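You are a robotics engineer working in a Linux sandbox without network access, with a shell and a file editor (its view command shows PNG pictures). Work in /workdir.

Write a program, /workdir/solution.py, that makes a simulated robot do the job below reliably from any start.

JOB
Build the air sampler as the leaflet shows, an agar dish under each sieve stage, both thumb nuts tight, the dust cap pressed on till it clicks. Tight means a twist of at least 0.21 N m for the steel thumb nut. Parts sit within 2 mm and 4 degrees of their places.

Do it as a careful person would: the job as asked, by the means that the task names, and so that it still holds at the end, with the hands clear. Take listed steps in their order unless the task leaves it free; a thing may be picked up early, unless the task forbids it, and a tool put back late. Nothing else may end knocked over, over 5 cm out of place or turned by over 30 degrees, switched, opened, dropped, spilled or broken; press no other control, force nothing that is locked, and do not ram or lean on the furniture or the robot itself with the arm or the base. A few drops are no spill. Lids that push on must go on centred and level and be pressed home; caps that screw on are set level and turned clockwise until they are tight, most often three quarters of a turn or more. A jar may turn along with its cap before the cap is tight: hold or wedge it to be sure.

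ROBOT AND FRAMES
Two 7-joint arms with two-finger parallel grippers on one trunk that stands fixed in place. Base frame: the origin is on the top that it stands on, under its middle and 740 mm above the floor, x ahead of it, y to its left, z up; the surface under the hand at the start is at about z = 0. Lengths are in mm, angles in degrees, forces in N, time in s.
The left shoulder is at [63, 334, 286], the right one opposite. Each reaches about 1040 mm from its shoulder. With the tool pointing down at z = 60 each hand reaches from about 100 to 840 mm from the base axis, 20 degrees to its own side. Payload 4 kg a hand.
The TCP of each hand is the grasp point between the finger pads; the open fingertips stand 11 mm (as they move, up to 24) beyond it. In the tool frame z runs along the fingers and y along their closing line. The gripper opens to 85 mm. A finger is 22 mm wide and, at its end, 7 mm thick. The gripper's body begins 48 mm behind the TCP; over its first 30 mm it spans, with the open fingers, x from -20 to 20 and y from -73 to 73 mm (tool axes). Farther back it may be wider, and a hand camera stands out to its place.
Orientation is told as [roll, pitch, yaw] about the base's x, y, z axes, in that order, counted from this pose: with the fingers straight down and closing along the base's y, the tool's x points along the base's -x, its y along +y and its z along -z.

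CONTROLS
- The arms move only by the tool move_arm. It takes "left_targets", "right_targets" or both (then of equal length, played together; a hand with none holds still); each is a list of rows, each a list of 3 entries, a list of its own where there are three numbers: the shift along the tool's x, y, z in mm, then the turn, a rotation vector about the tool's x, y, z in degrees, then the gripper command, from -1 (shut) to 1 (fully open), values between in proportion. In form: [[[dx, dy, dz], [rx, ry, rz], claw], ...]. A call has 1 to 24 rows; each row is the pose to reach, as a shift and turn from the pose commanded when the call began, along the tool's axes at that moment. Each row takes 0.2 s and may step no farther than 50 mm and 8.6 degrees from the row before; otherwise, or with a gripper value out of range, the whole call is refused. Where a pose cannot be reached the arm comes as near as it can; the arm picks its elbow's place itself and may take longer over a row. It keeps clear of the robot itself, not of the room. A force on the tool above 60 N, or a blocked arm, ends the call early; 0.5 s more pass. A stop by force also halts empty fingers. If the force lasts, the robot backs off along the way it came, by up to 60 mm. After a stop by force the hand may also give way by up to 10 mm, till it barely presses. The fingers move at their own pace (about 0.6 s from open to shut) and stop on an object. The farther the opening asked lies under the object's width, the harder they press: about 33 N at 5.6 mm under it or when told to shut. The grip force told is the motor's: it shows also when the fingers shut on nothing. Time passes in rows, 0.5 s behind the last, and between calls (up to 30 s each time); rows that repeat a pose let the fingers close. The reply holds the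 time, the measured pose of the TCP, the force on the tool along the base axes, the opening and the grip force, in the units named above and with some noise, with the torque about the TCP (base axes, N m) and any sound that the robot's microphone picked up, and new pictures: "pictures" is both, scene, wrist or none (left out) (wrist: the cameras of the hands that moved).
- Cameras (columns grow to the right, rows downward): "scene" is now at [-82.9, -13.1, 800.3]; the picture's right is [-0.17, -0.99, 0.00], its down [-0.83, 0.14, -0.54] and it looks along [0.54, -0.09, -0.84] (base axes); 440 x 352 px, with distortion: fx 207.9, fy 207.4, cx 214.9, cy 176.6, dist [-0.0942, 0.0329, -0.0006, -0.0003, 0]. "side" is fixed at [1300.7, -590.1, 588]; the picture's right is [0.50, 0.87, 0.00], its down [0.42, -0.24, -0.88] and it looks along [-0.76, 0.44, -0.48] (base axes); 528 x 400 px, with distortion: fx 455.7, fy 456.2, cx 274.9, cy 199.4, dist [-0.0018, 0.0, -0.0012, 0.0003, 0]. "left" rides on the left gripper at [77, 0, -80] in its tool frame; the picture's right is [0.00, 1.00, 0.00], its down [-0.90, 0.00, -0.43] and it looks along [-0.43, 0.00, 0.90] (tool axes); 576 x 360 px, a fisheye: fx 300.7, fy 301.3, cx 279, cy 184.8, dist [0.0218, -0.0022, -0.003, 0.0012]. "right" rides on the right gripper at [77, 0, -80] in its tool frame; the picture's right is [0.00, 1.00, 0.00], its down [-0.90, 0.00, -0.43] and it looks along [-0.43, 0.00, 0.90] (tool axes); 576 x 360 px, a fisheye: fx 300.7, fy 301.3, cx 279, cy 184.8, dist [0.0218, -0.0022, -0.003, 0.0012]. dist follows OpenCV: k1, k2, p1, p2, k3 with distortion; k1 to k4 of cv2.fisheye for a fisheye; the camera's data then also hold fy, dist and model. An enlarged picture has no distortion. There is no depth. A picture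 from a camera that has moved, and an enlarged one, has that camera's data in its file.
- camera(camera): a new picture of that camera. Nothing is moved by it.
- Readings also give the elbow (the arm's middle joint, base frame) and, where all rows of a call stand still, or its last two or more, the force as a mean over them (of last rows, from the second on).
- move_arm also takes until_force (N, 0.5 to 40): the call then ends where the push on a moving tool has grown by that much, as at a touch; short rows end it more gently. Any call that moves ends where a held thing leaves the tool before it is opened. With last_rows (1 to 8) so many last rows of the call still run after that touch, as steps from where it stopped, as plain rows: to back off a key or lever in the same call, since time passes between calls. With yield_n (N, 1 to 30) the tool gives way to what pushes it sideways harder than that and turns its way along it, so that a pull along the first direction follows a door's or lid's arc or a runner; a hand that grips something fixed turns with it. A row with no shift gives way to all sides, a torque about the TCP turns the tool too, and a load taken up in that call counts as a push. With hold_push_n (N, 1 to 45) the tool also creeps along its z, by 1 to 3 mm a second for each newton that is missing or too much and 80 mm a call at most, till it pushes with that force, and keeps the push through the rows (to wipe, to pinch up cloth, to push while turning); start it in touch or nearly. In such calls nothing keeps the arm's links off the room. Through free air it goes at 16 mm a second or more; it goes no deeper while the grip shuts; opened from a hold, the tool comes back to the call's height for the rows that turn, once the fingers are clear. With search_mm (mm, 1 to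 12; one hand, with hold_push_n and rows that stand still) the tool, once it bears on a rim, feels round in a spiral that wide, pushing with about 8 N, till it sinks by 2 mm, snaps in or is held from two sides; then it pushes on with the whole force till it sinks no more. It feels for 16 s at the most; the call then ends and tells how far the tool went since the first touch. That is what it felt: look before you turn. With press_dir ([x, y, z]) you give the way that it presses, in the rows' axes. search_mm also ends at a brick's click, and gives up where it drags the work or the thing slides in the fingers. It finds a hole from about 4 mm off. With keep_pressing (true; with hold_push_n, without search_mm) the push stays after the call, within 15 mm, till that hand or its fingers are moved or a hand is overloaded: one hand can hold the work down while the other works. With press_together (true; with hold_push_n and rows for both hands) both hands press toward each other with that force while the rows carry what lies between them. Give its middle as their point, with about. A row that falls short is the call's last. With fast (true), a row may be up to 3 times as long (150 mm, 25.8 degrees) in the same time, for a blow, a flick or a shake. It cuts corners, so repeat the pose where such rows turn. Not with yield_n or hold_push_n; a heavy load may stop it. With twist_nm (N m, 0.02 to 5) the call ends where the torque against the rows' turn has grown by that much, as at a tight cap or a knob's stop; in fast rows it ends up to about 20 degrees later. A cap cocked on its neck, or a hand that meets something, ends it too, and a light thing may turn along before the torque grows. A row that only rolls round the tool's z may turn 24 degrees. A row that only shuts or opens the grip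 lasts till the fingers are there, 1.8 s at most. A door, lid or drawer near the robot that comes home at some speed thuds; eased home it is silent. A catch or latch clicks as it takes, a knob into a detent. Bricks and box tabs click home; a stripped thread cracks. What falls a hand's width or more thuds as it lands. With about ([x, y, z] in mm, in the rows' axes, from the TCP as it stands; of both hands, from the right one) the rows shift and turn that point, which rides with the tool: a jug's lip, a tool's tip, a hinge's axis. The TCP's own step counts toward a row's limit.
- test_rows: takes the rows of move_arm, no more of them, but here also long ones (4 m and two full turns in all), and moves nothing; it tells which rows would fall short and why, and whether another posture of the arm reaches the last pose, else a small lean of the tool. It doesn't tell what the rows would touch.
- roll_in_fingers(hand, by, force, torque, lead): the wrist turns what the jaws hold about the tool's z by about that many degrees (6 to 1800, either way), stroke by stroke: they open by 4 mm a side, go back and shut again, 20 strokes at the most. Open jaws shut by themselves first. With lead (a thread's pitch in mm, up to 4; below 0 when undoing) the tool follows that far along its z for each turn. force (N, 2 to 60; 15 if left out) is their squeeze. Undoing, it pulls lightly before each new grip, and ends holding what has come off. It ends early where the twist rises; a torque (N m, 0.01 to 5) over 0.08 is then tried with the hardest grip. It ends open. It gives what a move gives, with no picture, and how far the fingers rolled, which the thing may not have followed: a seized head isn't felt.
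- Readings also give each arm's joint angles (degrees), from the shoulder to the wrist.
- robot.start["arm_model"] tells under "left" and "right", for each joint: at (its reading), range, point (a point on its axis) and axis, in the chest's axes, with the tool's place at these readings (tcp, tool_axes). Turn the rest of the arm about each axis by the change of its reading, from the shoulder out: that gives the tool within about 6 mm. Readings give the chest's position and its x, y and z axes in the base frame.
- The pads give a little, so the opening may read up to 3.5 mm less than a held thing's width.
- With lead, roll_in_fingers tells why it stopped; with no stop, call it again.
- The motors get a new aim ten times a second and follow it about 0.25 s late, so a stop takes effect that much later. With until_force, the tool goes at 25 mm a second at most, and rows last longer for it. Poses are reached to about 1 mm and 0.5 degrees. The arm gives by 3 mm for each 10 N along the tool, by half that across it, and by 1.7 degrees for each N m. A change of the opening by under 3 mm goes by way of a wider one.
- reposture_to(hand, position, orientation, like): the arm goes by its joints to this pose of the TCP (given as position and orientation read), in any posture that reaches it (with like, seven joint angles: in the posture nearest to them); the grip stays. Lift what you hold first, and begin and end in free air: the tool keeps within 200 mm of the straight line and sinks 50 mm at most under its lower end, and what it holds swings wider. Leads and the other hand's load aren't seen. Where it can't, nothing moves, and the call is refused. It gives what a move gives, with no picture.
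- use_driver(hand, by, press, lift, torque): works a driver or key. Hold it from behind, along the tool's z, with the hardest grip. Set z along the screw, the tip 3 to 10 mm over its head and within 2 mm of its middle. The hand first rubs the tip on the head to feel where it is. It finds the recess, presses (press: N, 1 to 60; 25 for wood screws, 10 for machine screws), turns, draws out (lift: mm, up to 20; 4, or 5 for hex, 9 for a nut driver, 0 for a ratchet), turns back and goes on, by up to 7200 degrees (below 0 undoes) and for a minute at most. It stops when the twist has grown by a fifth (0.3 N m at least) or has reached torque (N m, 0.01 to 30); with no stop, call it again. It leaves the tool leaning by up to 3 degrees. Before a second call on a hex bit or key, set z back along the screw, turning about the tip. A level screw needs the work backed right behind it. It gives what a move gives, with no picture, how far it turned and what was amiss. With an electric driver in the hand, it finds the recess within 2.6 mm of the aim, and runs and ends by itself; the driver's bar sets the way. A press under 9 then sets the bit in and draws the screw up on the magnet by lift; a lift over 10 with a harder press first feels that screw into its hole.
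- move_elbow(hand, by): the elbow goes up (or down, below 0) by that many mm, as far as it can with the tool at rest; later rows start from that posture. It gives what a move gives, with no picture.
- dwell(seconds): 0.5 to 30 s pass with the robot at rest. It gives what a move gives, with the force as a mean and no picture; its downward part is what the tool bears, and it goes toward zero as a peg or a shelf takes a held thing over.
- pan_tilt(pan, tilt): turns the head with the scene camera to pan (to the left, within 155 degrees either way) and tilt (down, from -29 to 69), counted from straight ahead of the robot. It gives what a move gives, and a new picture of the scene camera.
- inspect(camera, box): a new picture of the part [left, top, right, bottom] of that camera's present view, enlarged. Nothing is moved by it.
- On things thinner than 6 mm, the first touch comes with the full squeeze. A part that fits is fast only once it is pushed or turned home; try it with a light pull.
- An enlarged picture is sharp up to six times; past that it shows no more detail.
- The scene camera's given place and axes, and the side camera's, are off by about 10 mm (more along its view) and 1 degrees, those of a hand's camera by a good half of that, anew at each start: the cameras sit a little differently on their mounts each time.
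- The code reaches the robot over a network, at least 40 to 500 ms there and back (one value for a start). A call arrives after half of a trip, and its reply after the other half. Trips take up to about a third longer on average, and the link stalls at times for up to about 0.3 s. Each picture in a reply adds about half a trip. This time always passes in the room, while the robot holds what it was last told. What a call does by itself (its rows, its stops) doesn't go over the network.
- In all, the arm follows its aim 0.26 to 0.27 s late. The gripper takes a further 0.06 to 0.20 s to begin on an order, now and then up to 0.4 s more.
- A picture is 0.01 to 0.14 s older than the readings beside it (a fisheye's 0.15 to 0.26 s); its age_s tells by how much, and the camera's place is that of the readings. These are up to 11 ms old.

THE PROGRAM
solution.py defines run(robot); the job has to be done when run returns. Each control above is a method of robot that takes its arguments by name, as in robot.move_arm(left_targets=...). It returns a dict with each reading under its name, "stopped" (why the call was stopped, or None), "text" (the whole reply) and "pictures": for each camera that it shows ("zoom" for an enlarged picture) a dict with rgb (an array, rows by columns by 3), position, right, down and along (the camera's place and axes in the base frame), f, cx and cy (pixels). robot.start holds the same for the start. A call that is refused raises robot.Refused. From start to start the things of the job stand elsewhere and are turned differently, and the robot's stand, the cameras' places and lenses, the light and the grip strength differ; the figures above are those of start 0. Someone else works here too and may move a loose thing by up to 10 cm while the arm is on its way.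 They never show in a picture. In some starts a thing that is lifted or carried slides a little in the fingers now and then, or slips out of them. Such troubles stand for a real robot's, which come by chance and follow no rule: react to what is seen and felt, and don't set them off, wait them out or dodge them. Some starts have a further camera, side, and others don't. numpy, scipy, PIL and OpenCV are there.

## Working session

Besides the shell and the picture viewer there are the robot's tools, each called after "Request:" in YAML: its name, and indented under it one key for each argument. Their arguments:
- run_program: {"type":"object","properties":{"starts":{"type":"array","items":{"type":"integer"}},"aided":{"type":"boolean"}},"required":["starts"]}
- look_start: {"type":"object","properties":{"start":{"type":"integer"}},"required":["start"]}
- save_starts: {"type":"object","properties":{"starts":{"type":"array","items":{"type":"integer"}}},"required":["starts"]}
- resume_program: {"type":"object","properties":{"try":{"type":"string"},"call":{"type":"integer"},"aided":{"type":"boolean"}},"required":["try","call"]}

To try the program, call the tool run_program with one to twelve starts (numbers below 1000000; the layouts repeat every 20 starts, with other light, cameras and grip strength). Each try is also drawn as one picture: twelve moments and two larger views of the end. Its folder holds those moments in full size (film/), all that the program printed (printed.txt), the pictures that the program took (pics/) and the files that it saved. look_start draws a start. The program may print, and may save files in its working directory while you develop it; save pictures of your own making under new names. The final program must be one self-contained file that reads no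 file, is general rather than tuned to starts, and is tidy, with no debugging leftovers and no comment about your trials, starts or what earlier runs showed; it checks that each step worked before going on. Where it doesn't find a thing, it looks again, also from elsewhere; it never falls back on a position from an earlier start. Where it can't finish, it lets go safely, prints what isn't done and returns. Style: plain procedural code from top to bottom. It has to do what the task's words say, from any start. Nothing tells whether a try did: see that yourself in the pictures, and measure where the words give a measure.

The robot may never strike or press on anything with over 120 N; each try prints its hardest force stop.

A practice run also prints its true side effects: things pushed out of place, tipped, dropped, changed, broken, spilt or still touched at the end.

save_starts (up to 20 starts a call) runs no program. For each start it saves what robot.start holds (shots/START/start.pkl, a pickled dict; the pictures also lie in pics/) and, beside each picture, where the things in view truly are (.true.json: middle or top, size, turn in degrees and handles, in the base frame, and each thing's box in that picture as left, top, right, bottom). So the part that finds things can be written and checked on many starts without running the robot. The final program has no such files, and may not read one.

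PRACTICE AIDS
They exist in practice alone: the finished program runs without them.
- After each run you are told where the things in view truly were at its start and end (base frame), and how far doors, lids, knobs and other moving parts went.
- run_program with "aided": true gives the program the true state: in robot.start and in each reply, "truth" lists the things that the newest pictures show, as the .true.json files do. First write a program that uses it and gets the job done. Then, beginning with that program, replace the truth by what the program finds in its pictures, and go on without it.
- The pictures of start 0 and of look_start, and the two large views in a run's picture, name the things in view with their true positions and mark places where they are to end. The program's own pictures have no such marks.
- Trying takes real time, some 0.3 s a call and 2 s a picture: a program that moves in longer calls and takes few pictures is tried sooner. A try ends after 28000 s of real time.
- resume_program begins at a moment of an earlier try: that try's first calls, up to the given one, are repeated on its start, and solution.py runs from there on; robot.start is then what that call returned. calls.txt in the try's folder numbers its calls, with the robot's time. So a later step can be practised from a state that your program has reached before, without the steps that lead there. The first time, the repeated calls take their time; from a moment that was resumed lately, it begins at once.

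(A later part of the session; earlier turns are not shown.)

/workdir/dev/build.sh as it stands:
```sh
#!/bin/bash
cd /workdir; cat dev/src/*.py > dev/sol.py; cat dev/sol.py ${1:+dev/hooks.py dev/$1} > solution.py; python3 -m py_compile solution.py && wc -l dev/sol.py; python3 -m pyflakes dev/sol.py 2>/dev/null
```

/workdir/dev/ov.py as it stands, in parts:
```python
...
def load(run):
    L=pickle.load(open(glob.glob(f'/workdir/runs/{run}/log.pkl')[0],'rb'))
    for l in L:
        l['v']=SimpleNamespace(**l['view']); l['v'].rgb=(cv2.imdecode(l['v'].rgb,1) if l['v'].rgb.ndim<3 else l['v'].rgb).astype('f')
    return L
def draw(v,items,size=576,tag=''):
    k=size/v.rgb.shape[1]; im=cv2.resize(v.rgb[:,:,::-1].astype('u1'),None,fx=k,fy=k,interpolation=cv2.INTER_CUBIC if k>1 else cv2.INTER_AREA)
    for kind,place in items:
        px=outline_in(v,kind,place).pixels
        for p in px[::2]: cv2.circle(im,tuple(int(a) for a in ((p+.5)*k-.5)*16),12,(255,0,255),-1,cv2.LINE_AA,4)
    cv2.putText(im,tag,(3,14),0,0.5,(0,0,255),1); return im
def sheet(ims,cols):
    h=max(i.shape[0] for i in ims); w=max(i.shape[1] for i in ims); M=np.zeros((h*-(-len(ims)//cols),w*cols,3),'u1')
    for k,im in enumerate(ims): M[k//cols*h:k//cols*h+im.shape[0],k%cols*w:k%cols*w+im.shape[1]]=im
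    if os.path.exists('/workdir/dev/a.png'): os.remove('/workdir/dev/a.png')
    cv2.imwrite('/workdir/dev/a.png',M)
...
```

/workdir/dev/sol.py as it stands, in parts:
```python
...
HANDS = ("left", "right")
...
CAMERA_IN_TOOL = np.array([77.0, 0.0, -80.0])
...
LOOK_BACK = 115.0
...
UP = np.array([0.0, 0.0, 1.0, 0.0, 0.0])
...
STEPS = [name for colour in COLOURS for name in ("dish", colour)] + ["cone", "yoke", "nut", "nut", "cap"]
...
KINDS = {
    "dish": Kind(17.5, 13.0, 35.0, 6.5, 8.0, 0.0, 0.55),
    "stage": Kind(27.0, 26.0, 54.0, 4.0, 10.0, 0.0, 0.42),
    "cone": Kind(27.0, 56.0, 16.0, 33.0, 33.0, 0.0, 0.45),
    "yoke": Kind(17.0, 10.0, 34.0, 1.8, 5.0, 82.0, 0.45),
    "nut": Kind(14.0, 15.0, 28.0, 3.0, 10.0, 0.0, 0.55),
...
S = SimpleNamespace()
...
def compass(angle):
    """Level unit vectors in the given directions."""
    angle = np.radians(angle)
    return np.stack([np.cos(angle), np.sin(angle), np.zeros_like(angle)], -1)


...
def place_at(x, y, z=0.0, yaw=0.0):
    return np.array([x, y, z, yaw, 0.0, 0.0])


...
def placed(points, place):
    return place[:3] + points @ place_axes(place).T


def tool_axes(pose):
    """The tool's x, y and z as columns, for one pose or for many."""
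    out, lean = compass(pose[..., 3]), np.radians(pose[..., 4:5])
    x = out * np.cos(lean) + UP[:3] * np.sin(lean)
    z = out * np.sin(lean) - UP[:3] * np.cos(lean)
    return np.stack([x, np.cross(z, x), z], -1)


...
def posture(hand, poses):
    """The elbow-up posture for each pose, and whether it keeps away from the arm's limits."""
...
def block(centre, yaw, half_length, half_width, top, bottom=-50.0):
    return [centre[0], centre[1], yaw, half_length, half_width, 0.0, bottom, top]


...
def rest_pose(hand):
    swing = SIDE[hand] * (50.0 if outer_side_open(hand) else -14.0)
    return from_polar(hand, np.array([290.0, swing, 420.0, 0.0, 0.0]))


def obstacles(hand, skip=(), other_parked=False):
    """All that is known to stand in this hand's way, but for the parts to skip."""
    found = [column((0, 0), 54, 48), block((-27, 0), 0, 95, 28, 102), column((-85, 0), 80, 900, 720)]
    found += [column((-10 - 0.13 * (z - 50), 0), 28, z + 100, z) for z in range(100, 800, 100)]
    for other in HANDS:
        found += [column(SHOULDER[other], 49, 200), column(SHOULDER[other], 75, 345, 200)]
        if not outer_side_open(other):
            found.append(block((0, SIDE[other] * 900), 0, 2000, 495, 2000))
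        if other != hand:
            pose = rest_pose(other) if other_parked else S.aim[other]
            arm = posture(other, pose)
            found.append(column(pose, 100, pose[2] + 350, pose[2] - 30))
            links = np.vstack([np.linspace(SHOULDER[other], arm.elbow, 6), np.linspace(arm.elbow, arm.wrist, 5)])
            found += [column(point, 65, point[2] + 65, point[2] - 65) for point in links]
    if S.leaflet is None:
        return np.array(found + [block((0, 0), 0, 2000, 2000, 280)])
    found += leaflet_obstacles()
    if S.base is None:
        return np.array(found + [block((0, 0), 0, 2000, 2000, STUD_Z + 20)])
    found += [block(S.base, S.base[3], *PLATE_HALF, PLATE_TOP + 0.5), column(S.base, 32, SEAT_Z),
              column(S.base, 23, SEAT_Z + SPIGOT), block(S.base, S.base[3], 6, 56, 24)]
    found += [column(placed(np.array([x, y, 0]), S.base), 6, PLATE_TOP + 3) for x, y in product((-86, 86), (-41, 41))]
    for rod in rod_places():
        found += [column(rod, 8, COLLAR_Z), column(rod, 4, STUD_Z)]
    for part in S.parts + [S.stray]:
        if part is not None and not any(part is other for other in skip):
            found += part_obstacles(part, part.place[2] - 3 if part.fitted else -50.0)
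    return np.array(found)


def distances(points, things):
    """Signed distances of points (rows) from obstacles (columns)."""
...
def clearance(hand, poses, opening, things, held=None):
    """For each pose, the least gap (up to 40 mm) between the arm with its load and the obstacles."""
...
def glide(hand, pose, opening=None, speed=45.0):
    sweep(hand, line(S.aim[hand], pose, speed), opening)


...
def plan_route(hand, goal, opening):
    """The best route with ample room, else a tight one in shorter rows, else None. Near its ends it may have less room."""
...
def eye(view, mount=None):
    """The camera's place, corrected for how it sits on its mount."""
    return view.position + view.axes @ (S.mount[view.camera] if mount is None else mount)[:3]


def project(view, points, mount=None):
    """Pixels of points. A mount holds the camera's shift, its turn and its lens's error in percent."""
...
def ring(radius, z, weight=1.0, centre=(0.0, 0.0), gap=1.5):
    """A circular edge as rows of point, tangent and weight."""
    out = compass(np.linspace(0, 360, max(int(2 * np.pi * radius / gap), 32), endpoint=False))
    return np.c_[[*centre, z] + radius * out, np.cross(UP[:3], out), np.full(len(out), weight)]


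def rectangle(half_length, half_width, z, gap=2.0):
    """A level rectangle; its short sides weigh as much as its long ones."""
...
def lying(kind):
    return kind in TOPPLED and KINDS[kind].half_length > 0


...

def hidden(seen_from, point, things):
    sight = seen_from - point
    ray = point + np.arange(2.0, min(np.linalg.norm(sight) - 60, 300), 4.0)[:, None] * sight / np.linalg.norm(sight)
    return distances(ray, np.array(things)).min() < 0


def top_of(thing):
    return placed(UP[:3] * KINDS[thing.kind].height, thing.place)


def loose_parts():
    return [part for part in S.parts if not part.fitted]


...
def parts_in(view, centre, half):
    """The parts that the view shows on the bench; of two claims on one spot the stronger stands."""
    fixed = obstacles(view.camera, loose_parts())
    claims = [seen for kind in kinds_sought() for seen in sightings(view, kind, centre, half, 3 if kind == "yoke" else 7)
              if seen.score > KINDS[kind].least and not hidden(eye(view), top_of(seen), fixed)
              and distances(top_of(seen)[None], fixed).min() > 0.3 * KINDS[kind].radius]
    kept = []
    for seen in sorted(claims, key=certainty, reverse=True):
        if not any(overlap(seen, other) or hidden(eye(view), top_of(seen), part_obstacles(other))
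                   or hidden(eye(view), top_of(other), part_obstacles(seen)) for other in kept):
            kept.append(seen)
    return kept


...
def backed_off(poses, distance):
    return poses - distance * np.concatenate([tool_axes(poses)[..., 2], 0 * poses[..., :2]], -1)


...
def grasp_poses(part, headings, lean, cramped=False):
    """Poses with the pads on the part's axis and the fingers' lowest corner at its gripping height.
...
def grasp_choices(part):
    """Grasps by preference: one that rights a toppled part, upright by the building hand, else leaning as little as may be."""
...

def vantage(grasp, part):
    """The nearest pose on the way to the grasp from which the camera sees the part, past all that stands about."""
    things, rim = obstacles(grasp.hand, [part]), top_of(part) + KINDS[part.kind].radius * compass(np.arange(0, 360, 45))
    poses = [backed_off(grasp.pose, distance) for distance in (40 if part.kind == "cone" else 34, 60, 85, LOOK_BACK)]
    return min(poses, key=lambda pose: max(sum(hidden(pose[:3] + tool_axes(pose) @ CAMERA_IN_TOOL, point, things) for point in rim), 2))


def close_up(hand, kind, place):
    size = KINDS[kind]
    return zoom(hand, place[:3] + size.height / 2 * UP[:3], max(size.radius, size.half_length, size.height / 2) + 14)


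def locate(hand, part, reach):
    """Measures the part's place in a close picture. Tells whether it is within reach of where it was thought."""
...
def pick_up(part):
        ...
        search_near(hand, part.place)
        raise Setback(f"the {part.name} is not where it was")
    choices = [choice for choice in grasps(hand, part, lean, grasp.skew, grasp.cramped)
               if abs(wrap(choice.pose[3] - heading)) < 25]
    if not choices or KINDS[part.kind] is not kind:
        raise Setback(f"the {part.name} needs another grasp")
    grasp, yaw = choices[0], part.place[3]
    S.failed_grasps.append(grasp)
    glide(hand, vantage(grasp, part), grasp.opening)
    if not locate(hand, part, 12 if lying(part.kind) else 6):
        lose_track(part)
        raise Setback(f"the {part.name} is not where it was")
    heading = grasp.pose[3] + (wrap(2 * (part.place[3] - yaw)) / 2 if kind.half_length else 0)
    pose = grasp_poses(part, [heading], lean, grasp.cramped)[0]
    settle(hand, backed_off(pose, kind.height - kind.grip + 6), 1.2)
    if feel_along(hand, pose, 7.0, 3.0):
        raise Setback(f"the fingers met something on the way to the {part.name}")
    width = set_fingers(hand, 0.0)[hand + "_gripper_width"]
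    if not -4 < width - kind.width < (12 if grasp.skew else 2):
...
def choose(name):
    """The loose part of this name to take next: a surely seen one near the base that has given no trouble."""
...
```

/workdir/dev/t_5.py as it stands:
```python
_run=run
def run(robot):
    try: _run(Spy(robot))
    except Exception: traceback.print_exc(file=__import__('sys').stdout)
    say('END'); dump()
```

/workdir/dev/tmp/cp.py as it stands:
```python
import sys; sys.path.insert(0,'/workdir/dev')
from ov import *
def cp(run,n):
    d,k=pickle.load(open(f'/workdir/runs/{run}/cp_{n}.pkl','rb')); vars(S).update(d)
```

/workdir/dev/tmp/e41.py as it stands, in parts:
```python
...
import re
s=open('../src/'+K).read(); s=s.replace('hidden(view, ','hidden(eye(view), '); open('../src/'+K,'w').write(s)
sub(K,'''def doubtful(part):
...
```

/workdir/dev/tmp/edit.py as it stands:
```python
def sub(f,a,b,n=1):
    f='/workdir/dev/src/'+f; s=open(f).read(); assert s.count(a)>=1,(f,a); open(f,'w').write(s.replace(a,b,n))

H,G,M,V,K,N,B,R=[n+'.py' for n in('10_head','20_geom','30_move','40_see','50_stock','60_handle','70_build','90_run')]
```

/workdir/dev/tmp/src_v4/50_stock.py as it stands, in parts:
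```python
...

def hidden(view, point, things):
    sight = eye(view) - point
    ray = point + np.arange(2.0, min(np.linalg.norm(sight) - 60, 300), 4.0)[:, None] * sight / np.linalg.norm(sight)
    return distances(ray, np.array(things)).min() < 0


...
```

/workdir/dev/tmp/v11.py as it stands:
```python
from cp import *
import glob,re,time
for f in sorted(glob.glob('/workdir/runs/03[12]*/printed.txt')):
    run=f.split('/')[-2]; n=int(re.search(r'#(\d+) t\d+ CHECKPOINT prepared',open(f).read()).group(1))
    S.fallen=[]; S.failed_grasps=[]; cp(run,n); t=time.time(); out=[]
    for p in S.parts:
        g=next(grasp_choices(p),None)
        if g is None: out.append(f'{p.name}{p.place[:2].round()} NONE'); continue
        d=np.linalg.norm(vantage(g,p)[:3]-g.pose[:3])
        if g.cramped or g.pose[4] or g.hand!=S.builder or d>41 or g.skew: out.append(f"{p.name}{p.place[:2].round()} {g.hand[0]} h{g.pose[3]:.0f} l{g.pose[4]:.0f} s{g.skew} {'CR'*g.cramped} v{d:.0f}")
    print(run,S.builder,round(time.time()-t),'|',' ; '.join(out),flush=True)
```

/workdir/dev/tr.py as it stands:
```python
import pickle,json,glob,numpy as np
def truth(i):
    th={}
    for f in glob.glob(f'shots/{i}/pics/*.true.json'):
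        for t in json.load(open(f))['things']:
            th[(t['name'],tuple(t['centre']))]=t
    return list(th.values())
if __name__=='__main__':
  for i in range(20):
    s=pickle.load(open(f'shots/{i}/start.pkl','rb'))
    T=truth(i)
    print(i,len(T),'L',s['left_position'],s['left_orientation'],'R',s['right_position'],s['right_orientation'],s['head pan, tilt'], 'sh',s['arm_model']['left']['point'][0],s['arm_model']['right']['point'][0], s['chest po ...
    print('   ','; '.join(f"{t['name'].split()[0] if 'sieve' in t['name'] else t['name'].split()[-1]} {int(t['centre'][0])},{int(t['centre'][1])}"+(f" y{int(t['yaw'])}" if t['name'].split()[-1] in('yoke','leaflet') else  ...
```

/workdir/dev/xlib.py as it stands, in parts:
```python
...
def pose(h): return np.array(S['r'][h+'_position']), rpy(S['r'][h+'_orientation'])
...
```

```bash
cd /workdir/dev/tmp; python v11.py
```

```text
031_start100 right 1 | nut[ 849. -316.] r h0 l16 s0  v34 ; dish[ 819. -157.] r h10 l16 s0  v34 ; dish[933. -52.] r h20 l40 s0  v34 ; yoke[812.  40.] r h65 l32 s30  v34 ; yellow[ 235. -317.] r h0 l-16 s0  v34 ; orange[ 116. -168.] r h70 l-16 s0  v34
031_start101 right 2 | yoke[126. -89.] r h332 l8 s0  v34 ; yellow[ 236. -330.] l h280 l0 s0  v34 ; red[ 155. -239.] l h0 l0 s0  v34 ; green[ 55. 211.] r h320 l-8 s0  v34 ; cone[298. 373.] r h70 l8 s0  v40 ; dish[364. 401.] l h10 l0 s0  v34 ; dish[208. 479.] r h100 l24 s0  v34 ; dish[225. 381.] r h140 l8 s0  v34
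031_start102 right 2 | yoke[867.   6.] r h3 l32 s0  v34 ; orange[ 176. -112.] r h160 l8 s0  v34 ; nut[ 791. -254.] r h10 l8 s0  v34 ; dish[ 845. -359.] r h0 l16 s0  v34 ; yellow[ 178. -347.] r h350 l-32 s0  v34 ; dish[ 991. -327.] r h0 l40 s0  v34
031_start103 right 2 | green[ 163. -213.] r h50 l-24 s0  v34 ; blue[ 201. -339.] r h0 l-24 s0  v34 ; yoke[ 886. -322.] r h3 l24 s0  v34 ; dish[ 824. -186.] r h10 l16 s0  v34 ; dish[ 898. -216.] r h10 l24 s0  v34
031_start104 right 1 | dish[ 737. -102.] r h20 l8 s0  v34 ; dish[ 867. -298.] r h0 l24 s0  v34 ; cap[694.  89.] r h10 l8 s0  v34 ; nut[791. -32.] r h20 l16 s0  v34 ; cone[ 906. -142.] r h10 l32 s0  v40 ; blue[ 258. -185.] r h140 l8 s0  v34 ; green[ 137. -176.] r h60 l-16 s0  v34 ; dish[ 834. -146.] r h10 l16 s0  v34
031_start105 right 2 | green[ 202. -159.] r h190 l8 s0  v34 ; dish[ 280. -262.] r h300 l-16 s0  v34 ; orange[ 149. -259.] r h70 l-32 s0  v34 ; blue[ 88. -94.] r h330 l8 s0  v34 ; yellow[ -84. -122.] r h30 l8 s0  v34 ; nut[ 470. -170.] r h10 l-8 s0  v34
031_start106 right 2 | orange[ 299. -360.] r h250 l8 s0  v34 ; yellow[ 149. -175.] r h60 l-16 s0  v34 ; yoke[722.  -5.] r h64 l8 s0  v34 ; dish[811. -85.] r h20 l16 s0  v34 ; dish[ 835. -243.] r h10 l16 s0  v34
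031_start107 right 2 | orange[  85. -135.] l h280 l0 s0  v34 ; red[ 160. -231.] l h0 l0 s0  v34 ; blue[ 249. -341.] l h290 l0 s0  v34 ; dish[144. 519.] l h190 l16 s0  v34 ; nut[282. 439.] r h60 l16 s0  v34 ; cone[366. 414.] l h20 l0 s0  v40
031_start108 right 1 | yellow[ 228. -255.] r h40 l-16 s0  v34 ; blue[ 230. -371.] r h350 l-16 s0  v34 ; nut[ 888. -111.] r h10 l32 s0  v34 ; dish[ 786. -340.] r h310 l8 s0  v34 ; nut[ 774. -278.] r h300 l8 s0  v34
031_start109 right 2 | yoke[ 909. -196.] r h7 l32 s0  v34 ; dish[ 665. -160.] r h0 l-8 s0  v34 ; cap[733. -43.] r h20 l8 s0  v34 ; red[ 223. -244.] r h30 l-16 s0  v34 ; blue[  94. -199.] r h80 l-24 s0  v34 ; nut[ 770. -355.] r h0 l8 s0  v34 ; dish[ 914. -323.] r h0 l32 s0  v34
031_start110 right 1 | orange[ 288. -259.] r h260 l8 s0  v34 ; yellow[ 127. -210.] r h60 l-24 s0  v34 ; blue[ 246. -364.] r h210 l16 s0  v34 ; dish[ 851. -301.] r h0 l16 s0  v34 ; dish[841. -85.] r h20 l24 s0  v34
031_start111 right 2 | yoke[832. -93.] r h65 l32 s30  v34 ; dish[ 772. -352.] r h0 l8 s0  v34 ; green[ 230. -255.] r h20 l-16 s0  v34 ; dish[ 986. -218.] r h10 l48 s0  v34
032_start112 right 2 | dish[ 775. -196.] r h10 l8 s0  v34 ; yoke[809. -32.] r h21 l16 s0  v34 ; dish[ 903. -285.] r h0 l24 s0  v34 ; orange[ 163. -160.] r h290 l16 s0  v34 ; blue[ 269. -250.] r h160 l8 s0  v34 ; yellow[ 191. -337.] r h0 l-24 s0  v34 ; cap[1000. -298.] r h0 l48 s0  v34
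032_start113 left 5 | dish[182. 259.] r h10 l0 s0  v34 ; yoke[ 40. 162.] r h234 l0 s15  v34 ; dish[168. 344.] r h0 l-16 s0  v34 ; orange[ 161. -355.] l h10 l-16 s0  v34 ; green[ 100. -210.] l h35 l0 s0 CR v34 ; red[ 242. -468.] r h200 l8 s0  v34 ; blue[ 318. -346.] l h290 l8 s0  v34 ; yellow[ 143. -569.] r h200 l8 s0  v34
032_start114 right 2 | dish[822. -84.] r h0 l16 s0  v34 ; yoke[761.  34.] r h81 l24 s30  v34 ; green[ 285. -351.] r h220 l8 s0  v34 ; yellow[ 169. -259.] r h30 l-32 s0  v34 ; nut[ 898. -274.] r h0 l24 s0  v34 ; dish[ 891. -161.] r h10 l24 s0  v34 ; cone[ 756. -170.] r h10 l8 s0  v40
032_start115 right 2 | dish[ 289. -347.] r h120 l8 s0  v34 ; red[ 194. -345.] r h350 l-24 s0  v34 ; nut[ 868. -335.] r h0 l16 s0  v34 ; blue[ 151. -169.] r h200 l16 s0  v34 ; yellow[  32. -164.] r h50 l-24 s0  v34
032_start116 right 1 | blue[ 262. -377.] r h110 l16 s0  v34 ; yellow[ 262. -294.] r h250 l16 s0  v34 ; dish[ 861. -267.] r h0 l16 s0  v34 ; dish[ 868. -135.] r h10 l24 s0  v34 ; nut[ 780. -272.] r h0 l8 s0  v34 ; green[ 180. -206.] r h50 l-16 s0  v34 ; cap[793. -76.] r h20 l16 s0  v34 ; yoke[1013. -293.] r h12 l48 s0  v34
032_start117 right 4 | nut[ 660. -153.] r h150 l8 s0 CR v34 ; nut[ 755. -124.] r h10 l8 s0  v34 ; blue[ 204. -294.] r h10 l-24 s0  v34 ; dish[ 784. -247.] r h30 l8 s0  v34 ; dish[ 844. -129.] r h10 l24 s0  v34 ; dish[ 961. -322.] r h0 l40 s0  v34
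032_start118 left 2 | yoke[124. 135.] r h115 l0 s0  v34 ; nut[  4. 192.] r h140 l8 s0  v34 ; dish[171. 391.] r h330 l-16 s0  v34 ; blue[ 361. -337.] l h290 l8 s0  v34
032_start119 right 1 | green[  99. -230.] r h40 l-32 s0  v34 ; blue[ 182. -208.] r h40 l-16 s0  v34 ; orange[ 216. -378.] r h340 l-24 s0  v34 ; dish[733. -50.] r h20 l8 s0  v34 ; cap[ 859. -266.] r h0 l16 s0  v34 ; nut[812. -62.] r h20 l16 s0  v34
032_start121 right 2 | yoke[127. -88.] r h332 l8 s0  v34 ; red[ 157. -237.] l h0 l0 s0  v34 ; yellow[ 237. -329.] l h290 l0 s0  v34 ; green[ 56. 211.] r h320 l-8 s0  v34 ; cone[298. 374.] r h70 l8 s0  v40 ; dish[225. 382.] r h140 l8 s0  v34 ; dish[209. 480.] l h50 l-8 s0  v34 ; dish[364. 402.] l h10 l0 s0  v34
032_start127 right 2 | orange[  86. -137.] l h290 l0 s0  v34 ; nut[368. 417.] l h20 l0 s0  v34 ; red[ 160. -233.] l h0 l0 s0  v34 ; blue[ 249. -342.] l h290 l0 s0  v34 ; nut[283. 438.] r h70 l16 s0  v34 ; dish[145. 517.] l h190 l16 s0  v34
032_start133 left 5 | yoke[ 39. 162.] r h234 l0 s15  v34 ; dish[184. 261.] r h10 l0 s0  v34 ; dish[170. 344.] r h350 l-16 s0  v34 ; green[ 102. -209.] l h35 l0 s0 CR v34 ; red[ 244. -467.] r h200 l8 s0  v34 ; yellow[ 145. -568.] r h200 l8 s0  v34 ; blue[ 320. -346.] l h290 l8 s0  v34 ; orange[ 166. -354.] l h10 l-16 s0  v34
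032_start138 left 2 | yoke[127. 134.] r h114 l0 s0  v34 ; nut[  6. 191.] r h140 l8 s0  v34 ; dish[172. 389.] r h330 l-16 s0  v34 ; blue[ 362. -338.] l h290 l8 s0  v34
```

```bash
cd /workdir/dev/tmp; grep -h "APPROACH\|met some\|RECOVER\|slipped" ../../runs/032_start133/printed.txt | cut -c1-170 | head -30; echo; grep -h "APPROACH\|met some\|RECOVER\|slipped" ../../runs/032_start113/printed.txt | cut -c1-170 | head -30; grep -h "APPROACH nut\|met some\|RECOVER\|slipped" ../../runs/032_start138/printed.txt | cut -c1-170 | head
```

```text
#82 t304 APPROACH dish  left [ 305. -179.   30.  330.    0.] open 51 skew 0  merit 38.9
#98 t341 APPROACH blue  left [ 320. -346.   26.  290.    8.] open 70 skew 0  merit 40.9
#111 t378 APPROACH blue  left [  25. -124.   24.  270.    0.] open 70 skew 0  merit 22.0
#130 t432 APPROACH dish  left [134.  -6.  30. 220.   0.] open 51 skew 0  merit 24.4
#150 t495 APPROACH green  left [ 101. -208.   30.   30.    0.] open 62 skew 0 CRAMPED merit 12.2
the fingers met something on the way to the green
#155 t506 CHECKPOINT RECOVER
#158 t523 APPROACH green  left [ 102. -209.   30.   30.    0.] open 62 skew 0 CRAMPED merit 12.4
#170 t555 APPROACH green  left [  50. -125.   24.  270.    0.] open 70 skew 0  merit 37.2
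#185 t591 APPROACH dish  left [173.  67.  30. 290.   0.] open 51 skew 0  merit 40.8
#204 t640 APPROACH yellow  right [ 145. -568.   26.  200.    8.] open 70 skew 0  merit 35.0
#207 t645 CHECKPOINT RECOVER
#213 t673 APPROACH yellow  right [ 116. -524.   27.   50.   16.] open 70 skew 0  merit 32.6
#230 t728 APPROACH yellow  left [  50. -126.   24.  270.    0.] open 70 skew 0  merit 37.9
#249 t784 APPROACH dish  right [184. 261.  30.  10.   0.] open 51 skew 0  merit 30.1
#264 t824 APPROACH dish  left [249.  25.  30. 300.   0.] open 51 skew 0  merit 40.9
#282 t876 APPROACH orange  left [ 166. -354.   27.   10.  -16.] open 70 skew 0  merit 21.6
#295 t931 APPROACH orange  left [325.   1.  24. 310.   0.] open 70 skew 0  merit 40.9
#317 t999 APPROACH dish  right [170. 343.  32.   0. -16.] open 51 skew 0  merit 23.9
#329 t1036 CHECKPOINT RECOVER
#332 t1046 APPROACH dish  left [250.  25.  30. 300.   0.] open 51 skew 0  merit 40.9
#352 t1099 APPROACH red  right [ 242. -467.   26.  200.    8.] open 70 skew 0  merit 33.1
#370 t1155 APPROACH red  left [224.  25.  24. 300.   0.] open 70 skew 0  merit 40.9
#391 t1213 APPROACH cone  left [ 391. -148.   57.  300.    0.] open 32 skew 0  merit 40.7
#407 t1254 CHECKPOINT RECOVER
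#412 t1272 APPROACH yoke  right [ 39. 162.  25. 234.   0.] open 57 skew 15  merit 26.2
#430 t1322 APPROACH yoke  left [175. 100.  25. 255.   0.] open 50 skew 0  merit 38.5
#449 t1376 APPROACH nut  left [274. -73.  27.   0.   0.] open 44 skew 0  merit 30.8
#471 t1436 APPROACH nut  left [339. -76.  27. 300.   0.] open 44 skew 0  merit 40.7
#673 t2008 APPROACH cap  left [320.  78.  27. 320.   0.] open 40 skew 0  merit 40.8

#82 t280 APPROACH dish  left [ 301. -182.   30.  330.    0.] open 51 skew 0  merit 38.9
#99 t316 APPROACH blue  left [ 318. -346.   26.  290.    8.] open 70 skew 0  merit 40.9
#112 t351 APPROACH blue  left [  26. -126.   24.  270.    0.] open 70 skew 0  merit 22.8
#130 t396 APPROACH dish  left [132.  -5.  30. 220.   0.] open 51 skew 0  merit 22.2
#146 t438 APPROACH green  left [ 100. -209.   30.   30.    0.] open 62 skew 0 CRAMPED merit 12.0
#158 t466 APPROACH green  left [  49. -125.   24.  270.    0.] open 70 skew 0  merit 36.8
#176 t508 APPROACH dish  left [173.  67.  30. 290.   0.] open 51 skew 0  merit 40.8
#198 t561 APPROACH yellow  right [ 143. -569.   26.  200.    8.] open 70 skew 0  merit 35.1
#215 t606 APPROACH yellow  left [226.  25.  24. 300.   0.] open 70 skew 0  merit 40.9
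#236 t659 APPROACH dish  right [182. 259.  30.  10.   0.] open 51 skew 0  merit 30.5
#251 t696 APPROACH dish  left [250.  26.  30. 300.   0.] open 51 skew 0  merit 40.9
#270 t745 APPROACH orange  left [ 161. -355.   27.   10.  -16.] open 70 skew 0  merit 17.2
the orange has slipped out of the fingers
#278 t772 CHECKPOINT RECOVER
#288 t820 APPROACH orange  left [ 187. -283.   30.   60.    0.] open 62 skew 0 CRAMPED merit 12.8
the fingers met something on the way to the orange
#293 t831 CHECKPOINT RECOVER
#296 t844 APPROACH orange  left [ 188. -282.   30.   60.    0.] open 62 skew 0 CRAMPED merit 12.9
the fingers met something on the way to the orange
#301 t854 CHECKPOINT RECOVER
#304 t869 APPROACH orange  left [ 188. -282.   30.   60.    0.] open 62 skew 0 CRAMPED merit 12.9
the fingers met something on the way to the orange
#310 t883 CHECKPOINT RECOVER
#313 t898 APPROACH orange  left [ 188. -282.   30.   60.    0.] open 62 skew 0 CRAMPED merit 12.8
the fingers met something on the way to the orange
#318 t910 CHECKPOINT RECOVER
#321 t927 APPROACH orange  left [ 187. -283.   30.   60.    0.] open 62 skew 0 CRAMPED merit 12.8
the fingers met something on the way to the orange
#326 t939 CHECKPOINT RECOVER
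#329 t955 APPROACH orange  left [ 188. -282.   30.   60.    0.] open 62 skew 0 CRAMPED merit 12.6
#338 t915 APPROACH nut  left [120.  -5.  35. 140.  -8.] open 36 skew 0 CRAMPED merit 10.1
#341 t923 CHECKPOINT RECOVER
#351 t986 APPROACH nut  left [119.  -5.  35. 145.  -8.] open 36 skew 0 CRAMPED merit 10.1
#354 t994 CHECKPOINT RECOVER
#365 t1062 APPROACH nut  left [119.  -6.  35. 145.  -8.] open 36 skew 0 CRAMPED merit 10.1
#368 t1070 CHECKPOINT RECOVER
#379 t1133 APPROACH nut  left [120.  -6.  35. 140.  -8.] open 36 skew 0 CRAMPED merit 10.1
#382 t1140 CHECKPOINT RECOVER
#393 t1196 APPROACH nut  left [119.  -6.  35. 145.  -8.] open 36 skew 0 CRAMPED merit 10.1
#396 t1202 CHECKPOINT RECOVER
```

```bash
cd /workdir/dev/tmp; cat > v12.py <<'EOF'
from cp import *
import glob,re,time
def show(p):
    g=next(grasp_choices(p),None)
    if g is None: return f'{p.name}{p.place[:2].round()} NONE'
    d=np.linalg.norm(vantage(g,p)[:3]-g.pose[:3])
    for h in HANDS:
        if h!=g.hand: S.aim[h]=rest_pose(h)
    r=plan_route(g.hand,backed_off(g.pose,LOOK_BACK),85.0)
    if g.cramped or d>41 or r is None: return f"{p.name}{p.place[:2].round()} {g.hand[0]} h{g.pose[3]:.0f} l{g.pose[4]:.0f} s{g.skew} {'CR'*g.cramped} m{g.merit:.1f} v{d:.0f} {'NOROUTE'*(r is None)}"
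for f in sorted(glob.glob('/workdir/runs/03[12]*/printed.txt')):
    run=f.split('/')[-2]; out=[]; t=time.time()
    for n,tag in re.findall(r'#(\d+) t\d+ CHECKPOINT (\w+)',open(f).read()):
        S.fallen=[]; S.failed_grasps=[]
        try: cp(run,int(n))
        except Exception as e: continue
        k=sum(p.fitted for p in S.parts)
        if k==len(STEPS) or any(S.held.values()) or STEPS[k] not in [p.name for p in loose_parts()]: continue
        s=show(choose(STEPS[k]))
        if s: out.append(f'{n}:'+s)
    print(run,round(time.time()-t),'|',' ; '.join(out),flush=True)
EOF
python v12.py
```

```text
031_start100 3 | 
031_start101 4 | 
031_start102 3 | 
031_start103 4 | 
031_start104 3 | 
031_start105 4 | 
031_start106 3 | 
031_start107 2 | 
031_start108 2 | 
031_start109 4 | 
031_start110 3 | 
031_start111 3 | 
032_start112 3 | 
032_start113 23 | 145:green[ 100. -209.] l h35 l0 s0 CR m10.6 v34  ; 293:orange[ 188. -282.] l h30 l0 s0 CR m11.3 v34  ; 301:orange[ 188. -282.] l h30 l0 s0 CR m11.3 v34  ; 310:orange[ 188. -282.] l h30 l0 s0 CR m11.3 v34  ; 318:orange[ 187. -283.] l h30 l0 s0 CR m11.3 v34  ; 326:orange[ 188. -282.] l h30 l0 s0 CR m11.3 v34  ; 334:orange[ 188. -282.] l h30 l0 s0 CR m11.3 v34  ; 342:orange[ 188. -282.] l h30 l0 s0 CR m11.3 v34 
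032_start114 3 | 
032_start115 3 | 
032_start116 3 | 
032_start117 10 | 309:nut[ 660. -152.] r h350 l-8 s0 CR m13.3 v34  ; 356:nut[ 658. -153.] r h350 l-8 s0 CR m11.7 v34 
032_start118 8 | 350:nut[118.  -4.] l h145 l-8 s0 CR m10.1 v34 
032_start119 3 | 
032_start121 4 | 
032_start127 2 | 
032_start133 10 | 149:green[ 101. -208.] l h35 l0 s0 CR m11.4 v34  ; 155:green[ 102. -209.] l h35 l0 s0 CR m11.0 v34 
032_start138 12 | 337:nut[120.  -5.] l h140 l-8 s0 CR m10.1 v34 
```

```bash
cd /workdir/dev/tmp; ls -la ../../runs/03[23]_start1[13]8/log.pkl; cat ../t_12.py; cat v10.py; cat > v13.py <<'EOF'
from cp import *
S.fallen=[]; S.failed_grasps=[]; cp('032_start138',337)
p=choose('nut'); g=next(grasp_choices(p))
things, rim = obstacles(g.hand, [p]), top_of(p) + KINDS[p.kind].radius * compass(np.arange(0, 360, 45))
for d in (34,60,85,115):
    pose=backed_off(g.pose,d); e=pose[:3] + tool_axes(pose) @ CAMERA_IN_TOOL
    print(d,e.round(),[int(hidden(e,q,things)) for q in rim])
print(S.base,[(q.name,q.place[:3].round()) for q in S.parts])
EOF
python v13.py; grep -A12 "^#338" ../../runs/032_start138/printed.txt | cut -c1-200
```

```text
-rw-r--r-- 1 agent agent 38237993 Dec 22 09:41 ../../runs/032_start118/log.pkl
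-rw-r--r-- 1 agent agent 13604369 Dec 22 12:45 ../../runs/033_start138/log.pkl
def search_everywhere(name=None):
    for hand in sorted(HANDS,key=lambda h:h!=S.builder):
        if missing(): search(hand)
def run(robot):
    try:
        begin(Spy(robot)); prepare()
        print([(p.name,p.place[:2].round(),round(p.score,2)) for p in S.parts])
        if missing():
            search_near('left',np.array([365.,414,0])); print([(p.name,p.place[:2].round(),round(p.score,2)) for p in S.parts])
        for part in [p for p in S.parts if p.name=='nut']:
            try:
                grasp=approach(part); take_stock(grasp.hand,part.place,125); say('score',part.score)
                glide(grasp.hand,backed_off(grasp.pose,34),grasp.opening); locate(grasp.hand,part,6); lose_track(part); recover()
            except Setback as e: print(e); recover()
    except Exception: traceback.print_exc(file=__import__('sys').stdout)
    say('END'); dump()
from cp import *
ims=[]
def crop(v,c,r):
    px=project(v,c); r=int(r*pixels_per_mm(v,c)); w=SimpleNamespace(**vars(v)); x0,y0=max(int(px[0])-r,0),max(int(px[1])-r,0); w.rgb=v.rgb[y0:y0+2*r,x0:x0+2*r]; w.middle=v.middle-[x0,y0]; return w
if __name__=='__main__':
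  for run,kind,xy,r in (('033_start127','cone',(365,414),50),('033_start138','nut',(119,-4.5),26)):
    for l in load(run):
        v=l['v']; S.mount[v.camera]=l['mount']; p=place_at(*xy); c=p[:3]+[0,0,KINDS[kind].height/2]
        if l['why'] in('calibrate','find_base') or not inside(v,project(v,c),30): continue
        p=fit(v,kind,p,4); print(run,l['n'],l['why'],round(pixels_per_mm(v,c),1),p[:2],round(support(v,kind,p),2),name_by_looks(v,kind,p))
        w=crop(v,c,r); ims+=[draw(w,[],230,str(l['n'])),draw(w,[(kind,p)],230)]
  sheet(ims[:24],8)
34 [ 49.  54. 137.] [0, 0, 0, 0, 0, 0, 0, 0]
60 [ 47.  56. 163.] [0, 0, 0, 0, 0, 0, 0, 0]
85 [ 44.  59. 188.] [0, 0, 0, 0, 0, 0, 0, 0]
115 [ 41.  61. 218.] [0, 0, 0, 0, 0, 0, 0, 0]
[185.29 -51.1    0.04  90.05   0.     0.  ] [('nut', array([120.,  -5.,   0.])), ('dish', array([185., -51.,  30.])), ('blue', array([185., -51.,  30.])), ('dish', array([185., -51.,  51.])), ('green', array([185., -51.,  51.])), ('dish', array([185., -51.,  72.])), ('yellow', array([185., -50.,  72.])), ('cap', array([365., 158.,   0.])), ('dish', array([185., -50.,  93.])), ('orange', array([186., -50.,  93.])), ('dish', array([186., -51., 114.])), ('red', array([185., -51., 114.])), ('cone', array([185., -52., 135.])), ('nut', array([  5., 191.,   0.])), ('yoke', array([186., -51., 166.]))]
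#338 t915 APPROACH nut  left [120.  -5.  35. 140.  -8.] open 36 skew 0 CRAMPED merit 10.1
#339 t915 stock left [120.  -5.] 125 15 missing 
#341 t923 locate nut False [118.75  -5.16   0.     0.  ] sup 0.34 true- [0.25 1.16 0.5  0.  ]
the nut is not where it was
#341 t923 CHECKPOINT RECOVER
#347 t937 FALLEN nut guess [119.  -5.   0.] nut found [118.49  -6.16   0.     0.     0.     0.  ] score 0.38 margin -0.17 true- [0.51 2.16 0.5  0.  ]
#347 t937 FALLEN nut guess [119.  -5.   0.] lying nut found [ 62.86 -53.7    0.   285.44   0.     0.  ] score 0.02 margin -0.33 true- [56.14 49.7  -5.85  0.  ]
#347 t937 FALLEN nut guess [119.  -5.   0.] upturned nut found [118.93  -4.81   0.     0.     0.     0.  ] score 0.28 margin -0.22 true- [0.07 0.81 0.55 0.  ]
#349 t946 stock left [119.  -5.] 150 15 missing []
#351 t986 APPROACH nut  left [119.  -5.  35. 145.  -8.] open 36 skew 0 CRAMPED merit 10.1
#352 t986 stock left [119.  -5.] 125 15 missing 
#354 t994 locate nut False [118.75  -5.16   0.     0.  ] sup 0.3 true- [0.25 1.16 0.5  0.  ]
the nut is not where it was
```

```bash
cd /workdir/dev/tmp; cat ../ov.py; cat > v14.py <<'EOF'
from cp import *
ims=[]
for run in ('033_start138','032_start118'):
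  for l in load(run):
    v=l['v']; S.mount[v.camera]=l['mount']
    if np.linalg.norm(l['target'][:2]-[119,-4])<8:
        print(run,l['n'],l['why'],eye(v).round(),l['radius'])
        w=SimpleNamespace(**vars(v)); im=np.ascontiguousarray(np.clip(v.rgb,0,255)); im=255*(im/255)**0.6
        for z in (0,102):
            P=project(v,placed(rectangle(95,28,z,1.0)[:,:3],place_at(-27,0)))
            for q in P: cv2.circle(im,tuple(np.clip(q,-1e4,1e4).astype(int)),1,(255,0,0),-1)
        for z in (0,48):
            for q in project(v,ring(54,z)[:,:3]): cv2.circle(im,tuple(np.clip(q,-1e4,1e4).astype(int)),1,(0,255,0),-1)
        w.rgb=im; ims.append(draw(w,[],400,run[-3:]+' '+str(l['n'])))
sheet(ims[:12],4)
EOF
python v14.py
```

```text
import sys,os,pickle,time,glob; os.chdir('/workdir'); sys.path[:0]=['/workdir/dev']
from sol import *
import sol
np.set_printoptions(suppress=True,linewidth=200,precision=2)
S.mount={c:np.zeros(7) for c in('left','right','scene')}
def load(run):
    L=pickle.load(open(glob.glob(f'/workdir/runs/{run}/log.pkl')[0],'rb'))
    for l in L:
        l['v']=SimpleNamespace(**l['view']); l['v'].rgb=(cv2.imdecode(l['v'].rgb,1) if l['v'].rgb.ndim<3 else l['v'].rgb).astype('f')
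    return L
def draw(v,items,size=576,tag=''):
    k=size/v.rgb.shape[1]; im=cv2.resize(v.rgb[:,:,::-1].astype('u1'),None,fx=k,fy=k,interpolation=cv2.INTER_CUBIC if k>1 else cv2.INTER_AREA)
    for kind,place in items:
        px=outline_in(v,kind,place).pixels
        for p in px[::2]: cv2.circle(im,tuple(int(a) for a in ((p+.5)*k-.5)*16),12,(255,0,255),-1,cv2.LINE_AA,4)
    cv2.putText(im,tag,(3,14),0,0.5,(0,0,255),1); return im
def sheet(ims,cols):
    h=max(i.shape[0] for i in ims); w=max(i.shape[1] for i in ims); M=np.zeros((h*-(-len(ims)//cols),w*cols,3),'u1')
    for k,im in enumerate(ims): M[k//cols*h:k//cols*h+im.shape[0],k%cols*w:k%cols*w+im.shape[1]]=im
    if os.path.exists('/workdir/dev/a.png'): os.remove('/workdir/dev/a.png')
    cv2.imwrite('/workdir/dev/a.png',M)
def old_views(run='004_start0'):
    V={}
    for l in pickle.load(open(f'/workdir/runs/{run}/log.pkl','rb')):
        k=l.get('pic')
        if k is None: continue
        u,_,w=np.linalg.svd(np.array([k['right'],k['down'],k['along']]).T)
        V[l['tag']]=SimpleNamespace(camera='right',rgb=np.asarray(k['rgb']).astype('f'),f=k['f'],position=np.array(k['position']),axes=u@w,middle=np.array([k['cx'],k['cy']]),tool=l['pose'],opening=85.)
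    return V
if os.path.exists('/workdir/dev/a.png'): os.remove('/workdir/dev/a.png')
from tr import truth
def centre_on(v,z):
    d=v.axes@np.r_[(np.array(v.rgb.shape[1::-1])/2-v.middle)/v.f,1]; return v.position+d*(z-v.position[2])/d[2]
033_start138 72 take_stock [ 45.  -7. 214.] 125
033_start138 74 close_up [ 47.  -7. 132.] 28.0
033_start138 78 find_stray [ 60. -69. 215.] 100.0
033_start138 81 find_stray [204.  -2. 215.] 100.0
032_start118 352 take_stock [ 40.  54. 211.] 125
032_start118 354 close_up [ 48.  46. 131.] 28.0
```

View /workdir/dev/a.png

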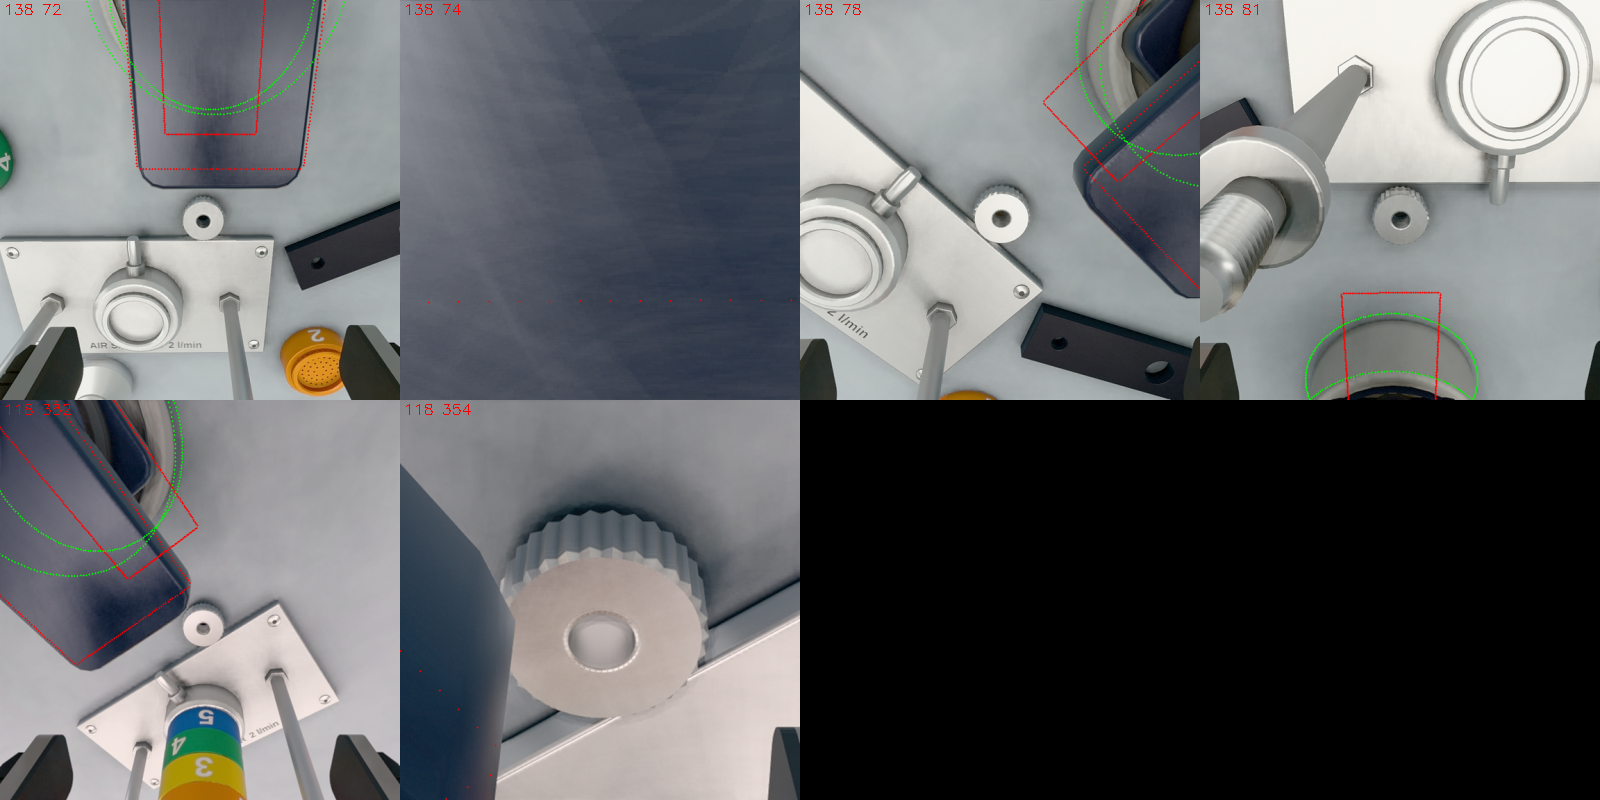

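```bash
cd /workdir/dev/tmp; cat > e42.py <<'EOF'
from edit import *
f='../src/'+K; s=open(f).read().replace('hidden(eye(view), ','hidden(view, ').replace('''def hidden(seen_from, point, things):
    sight = seen_from - point''','''def hidden(view, point, things):
    sight = eye(view) - point'''); open(f,'w').write(s)
f='../src/'+N; s=open(f).read(); a=s.index('def vantage('); b=s.index('def close_up('); open(f,'w').write(s[:a]+s[b:])
sub(N,'''    glide(hand, vantage(grasp, part), grasp.opening)
    if not locate(hand, part, 12 if lying(part.kind) else 6):
''','''    for distance in (40 if part.kind == "cone" else 34, LOOK_BACK):
        glide(hand, backed_off(grasp.pose, distance), grasp.opening)
        if locate(hand, part, 12 if lying(part.kind) else 6):
            break
    else:
''')
sub(G,'block((-27, 0), 0, 95, 28, 102)','block((-24, 0), 0, 98, 28, 102)')
EOF
python e42.py; cd ..; ./build.sh t_5.py; cd tmp; sed -i 's/d=np.linalg.norm(vantage(g,p)\[:3\]-g.pose\[:3\])/d=34/' v12.py; sed -i "s/03\[12\]\*/032_start1[13][378]/" v12.py; python v12.py
```

```text
1944 dev/sol.py
032_start113 22 | 145:green[ 100. -209.] l h35 l0 s0 CR m10.6 v34  ; 293:orange[ 188. -282.] l h30 l0 s0 CR m11.3 v34  ; 301:orange[ 188. -282.] l h30 l0 s0 CR m11.3 v34  ; 310:orange[ 188. -282.] l h30 l0 s0 CR m11.3 v34  ; 318:orange[ 187. -283.] l h30 l0 s0 CR m11.3 v34  ; 326:orange[ 188. -282.] l h30 l0 s0 CR m11.3 v34  ; 334:orange[ 188. -282.] l h30 l0 s0 CR m11.3 v34  ; 342:orange[ 188. -282.] l h30 l0 s0 CR m11.3 v34 
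032_start117 9 | 309:nut[ 660. -152.] r h350 l-8 s0 CR m13.3 v34  ; 356:nut[ 658. -153.] r h350 l-8 s0 CR m11.7 v34 
032_start118 13 | 350:nut[118.  -4.] NONE
032_start133 10 | 149:green[ 101. -208.] l h35 l0 s0 CR m11.4 v34  ; 155:green[ 102. -209.] l h35 l0 s0 CR m11.0 v34 
032_start138 11 | 337:nut[120.  -5.] l h210 l-8 s0 CR m5.9 v34 
```

```bash
cd /workdir/dev/tmp; cat > v15.py <<'EOF'
from cp import *
S.fallen=[]; S.failed_grasps=[]; cp('032_start118',350)
p=choose('nut'); res=[]
for hand in HANDS:
  things=obstacles(hand,[p],other_parked=True)
  things=things[distances(np.array([[119,-4,z] for z in (0,100,200,300.)]),things).min(0)<220]
  for lean in (0,4,-4,8,-8,12,-12,16,-16,24,-24,32,-32,40,48,55):
    for pose in grasp_poses(p,np.arange(0,360,5.),lean,True):
        way = np.array([backed_off(pose, distance) for distance in (0, 20, 45, 80, LOOK_BACK)] + [pose + 45 * UP])
        if not posture(hand,way).good.all(): continue
        g=np.r_[clearance(hand,way,33,things),clearance(hand,way[4:5],85,things)]
        res.append((g.min(),hand,pose,g,way,things))
for g,hand,pose,gs,way,things in sorted(res,key=lambda r:-r[0])[:16]:
    each=np.array([clearance(hand,way,33,t[None]).min() for t in things]); o=np.argsort(each)[:3]
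    print(round(g,1),hand,pose[3:],gs.round(1),[(float(each[i].round(1)),things[i][[0,1,5,7]].round().tolist()) for i in o])
EOF
python v15.py
```

```text
0.1 left [145.  -4.] [ 0.1  3.   3.3 13.3 15.5  0.8  9.1] [(0.1, [-24.0, 0.0, 0.0, 102.0]), (0.8, [184.0, -49.0, 0.0, 176.0]), (2.7, [184.0, -50.0, 0.0, 8.0])]
0.1 right [145.  -4.] [ 0.1  3.   3.3 13.3 15.5  0.8  9.1] [(0.1, [-24.0, 0.0, 0.0, 102.0]), (0.8, [184.0, -49.0, 0.0, 176.0]), (2.7, [184.0, -50.0, 0.0, 8.0])]
0.0 left [175.   0.] [ 1.1  0.   3.4  8.8 21.5  3.4 21.5] [(0.0, [184.0, -49.0, 0.0, 176.0]), (2.4, [184.0, -50.0, 27.0, 155.0]), (3.0, [184.0, -50.0, 27.0, 119.0])]
0.0 left [180.   0.] [ 1.1  0.   3.4  8.6 20.5  3.4 21.6] [(0.0, [184.0, -49.0, 0.0, 176.0]), (3.9, [-24.0, 0.0, 0.0, 102.0]), (4.9, [184.0, 15.0, 8.0, 166.0])]
0.0 left [185.   0.] [ 1.1  0.   3.4  7.6 18.5  3.4 20.6] [(0.0, [184.0, -49.0, 0.0, 176.0]), (3.3, [184.0, -50.0, 0.0, 8.0]), (3.9, [-24.0, 0.0, 0.0, 102.0])]
0.0 left [190.   0.] [ 1.1  0.   3.4  8.2 15.6  3.4 15.7] [(0.0, [184.0, -49.0, 0.0, 176.0]), (1.9, [184.0, -50.0, 0.0, 8.0]), (3.9, [-24.0, 0.0, 0.0, 102.0])]
0.0 left [195.   0.] [ 1.1  0.   3.4  9.1 12.   3.4 11.9] [(0.0, [184.0, -49.0, 0.0, 176.0]), (1.9, [184.0, -50.0, 0.0, 8.0]), (3.9, [-24.0, 0.0, 0.0, 102.0])]
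0.0 left [200.   0.] [1.1 0.  3.4 6.5 9.4 3.4 9.1] [(0.0, [184.0, -49.0, 0.0, 176.0]), (1.8, [184.0, -50.0, 27.0, 155.0]), (1.9, [184.0, -50.0, 0.0, 8.0])]
0.0 left [125.  -4.] [0.  0.  0.  0.  6.7 0.  1.8] [(0.0, [-24.0, 0.0, 0.0, 102.0]), (0.0, [184.0, -49.0, 0.0, 176.0]), (2.3, [184.0, -50.0, 0.0, 8.0])]
0.0 left [130.  -4.] [0.  0.  0.  1.1 8.8 0.  3.1] [(0.0, [-24.0, 0.0, 0.0, 102.0]), (0.0, [184.0, -49.0, 0.0, 176.0]), (2.7, [184.0, -50.0, 0.0, 8.0])]
0.0 left [135.  -4.] [0.  0.  0.  4.1 9.4 0.  3.1] [(0.0, [-24.0, 0.0, 0.0, 102.0]), (1.9, [184.0, -49.0, 0.0, 176.0]), (2.7, [184.0, -50.0, 0.0, 8.0])]
0.0 left [140.  -4.] [ 0.   1.2  0.1  8.5 11.7  2.3  4.1] [(0.0, [-24.0, 0.0, 0.0, 102.0]), (2.3, [184.0, -49.0, 0.0, 176.0]), (2.7, [184.0, -50.0, 0.0, 8.0])]
0.0 left [150.  -4.] [ 2.3  3.2  2.3 14.6 12.6  0.  12.6] [(0.0, [184.0, -49.0, 0.0, 176.0]), (2.3, [-24.0, 0.0, 0.0, 102.0]), (3.0, [184.0, -50.0, 0.0, 8.0])]
0.0 left [155.  -4.] [ 2.3  2.6  1.7 13.5 12.2  0.  12.2] [(0.0, [184.0, -49.0, 0.0, 176.0]), (2.3, [-24.0, 0.0, 0.0, 102.0]), (3.5, [184.0, -50.0, 0.0, 8.0])]
0.0 left [160.  -4.] [ 2.3  2.5  1.4  6.1 13.8  0.  13.8] [(0.0, [184.0, -49.0, 0.0, 176.0]), (2.3, [-24.0, 0.0, 0.0, 102.0]), (3.4, [184.0, -50.0, 27.0, 119.0])]
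0.0 left [195.  -4.] [ 2.3  2.5  1.4  3.7 11.1  0.  11.1] [(0.0, [184.0, -49.0, 0.0, 176.0]), (2.3, [-24.0, 0.0, 0.0, 102.0]), (3.5, [184.0, -50.0, 0.0, 8.0])]
```

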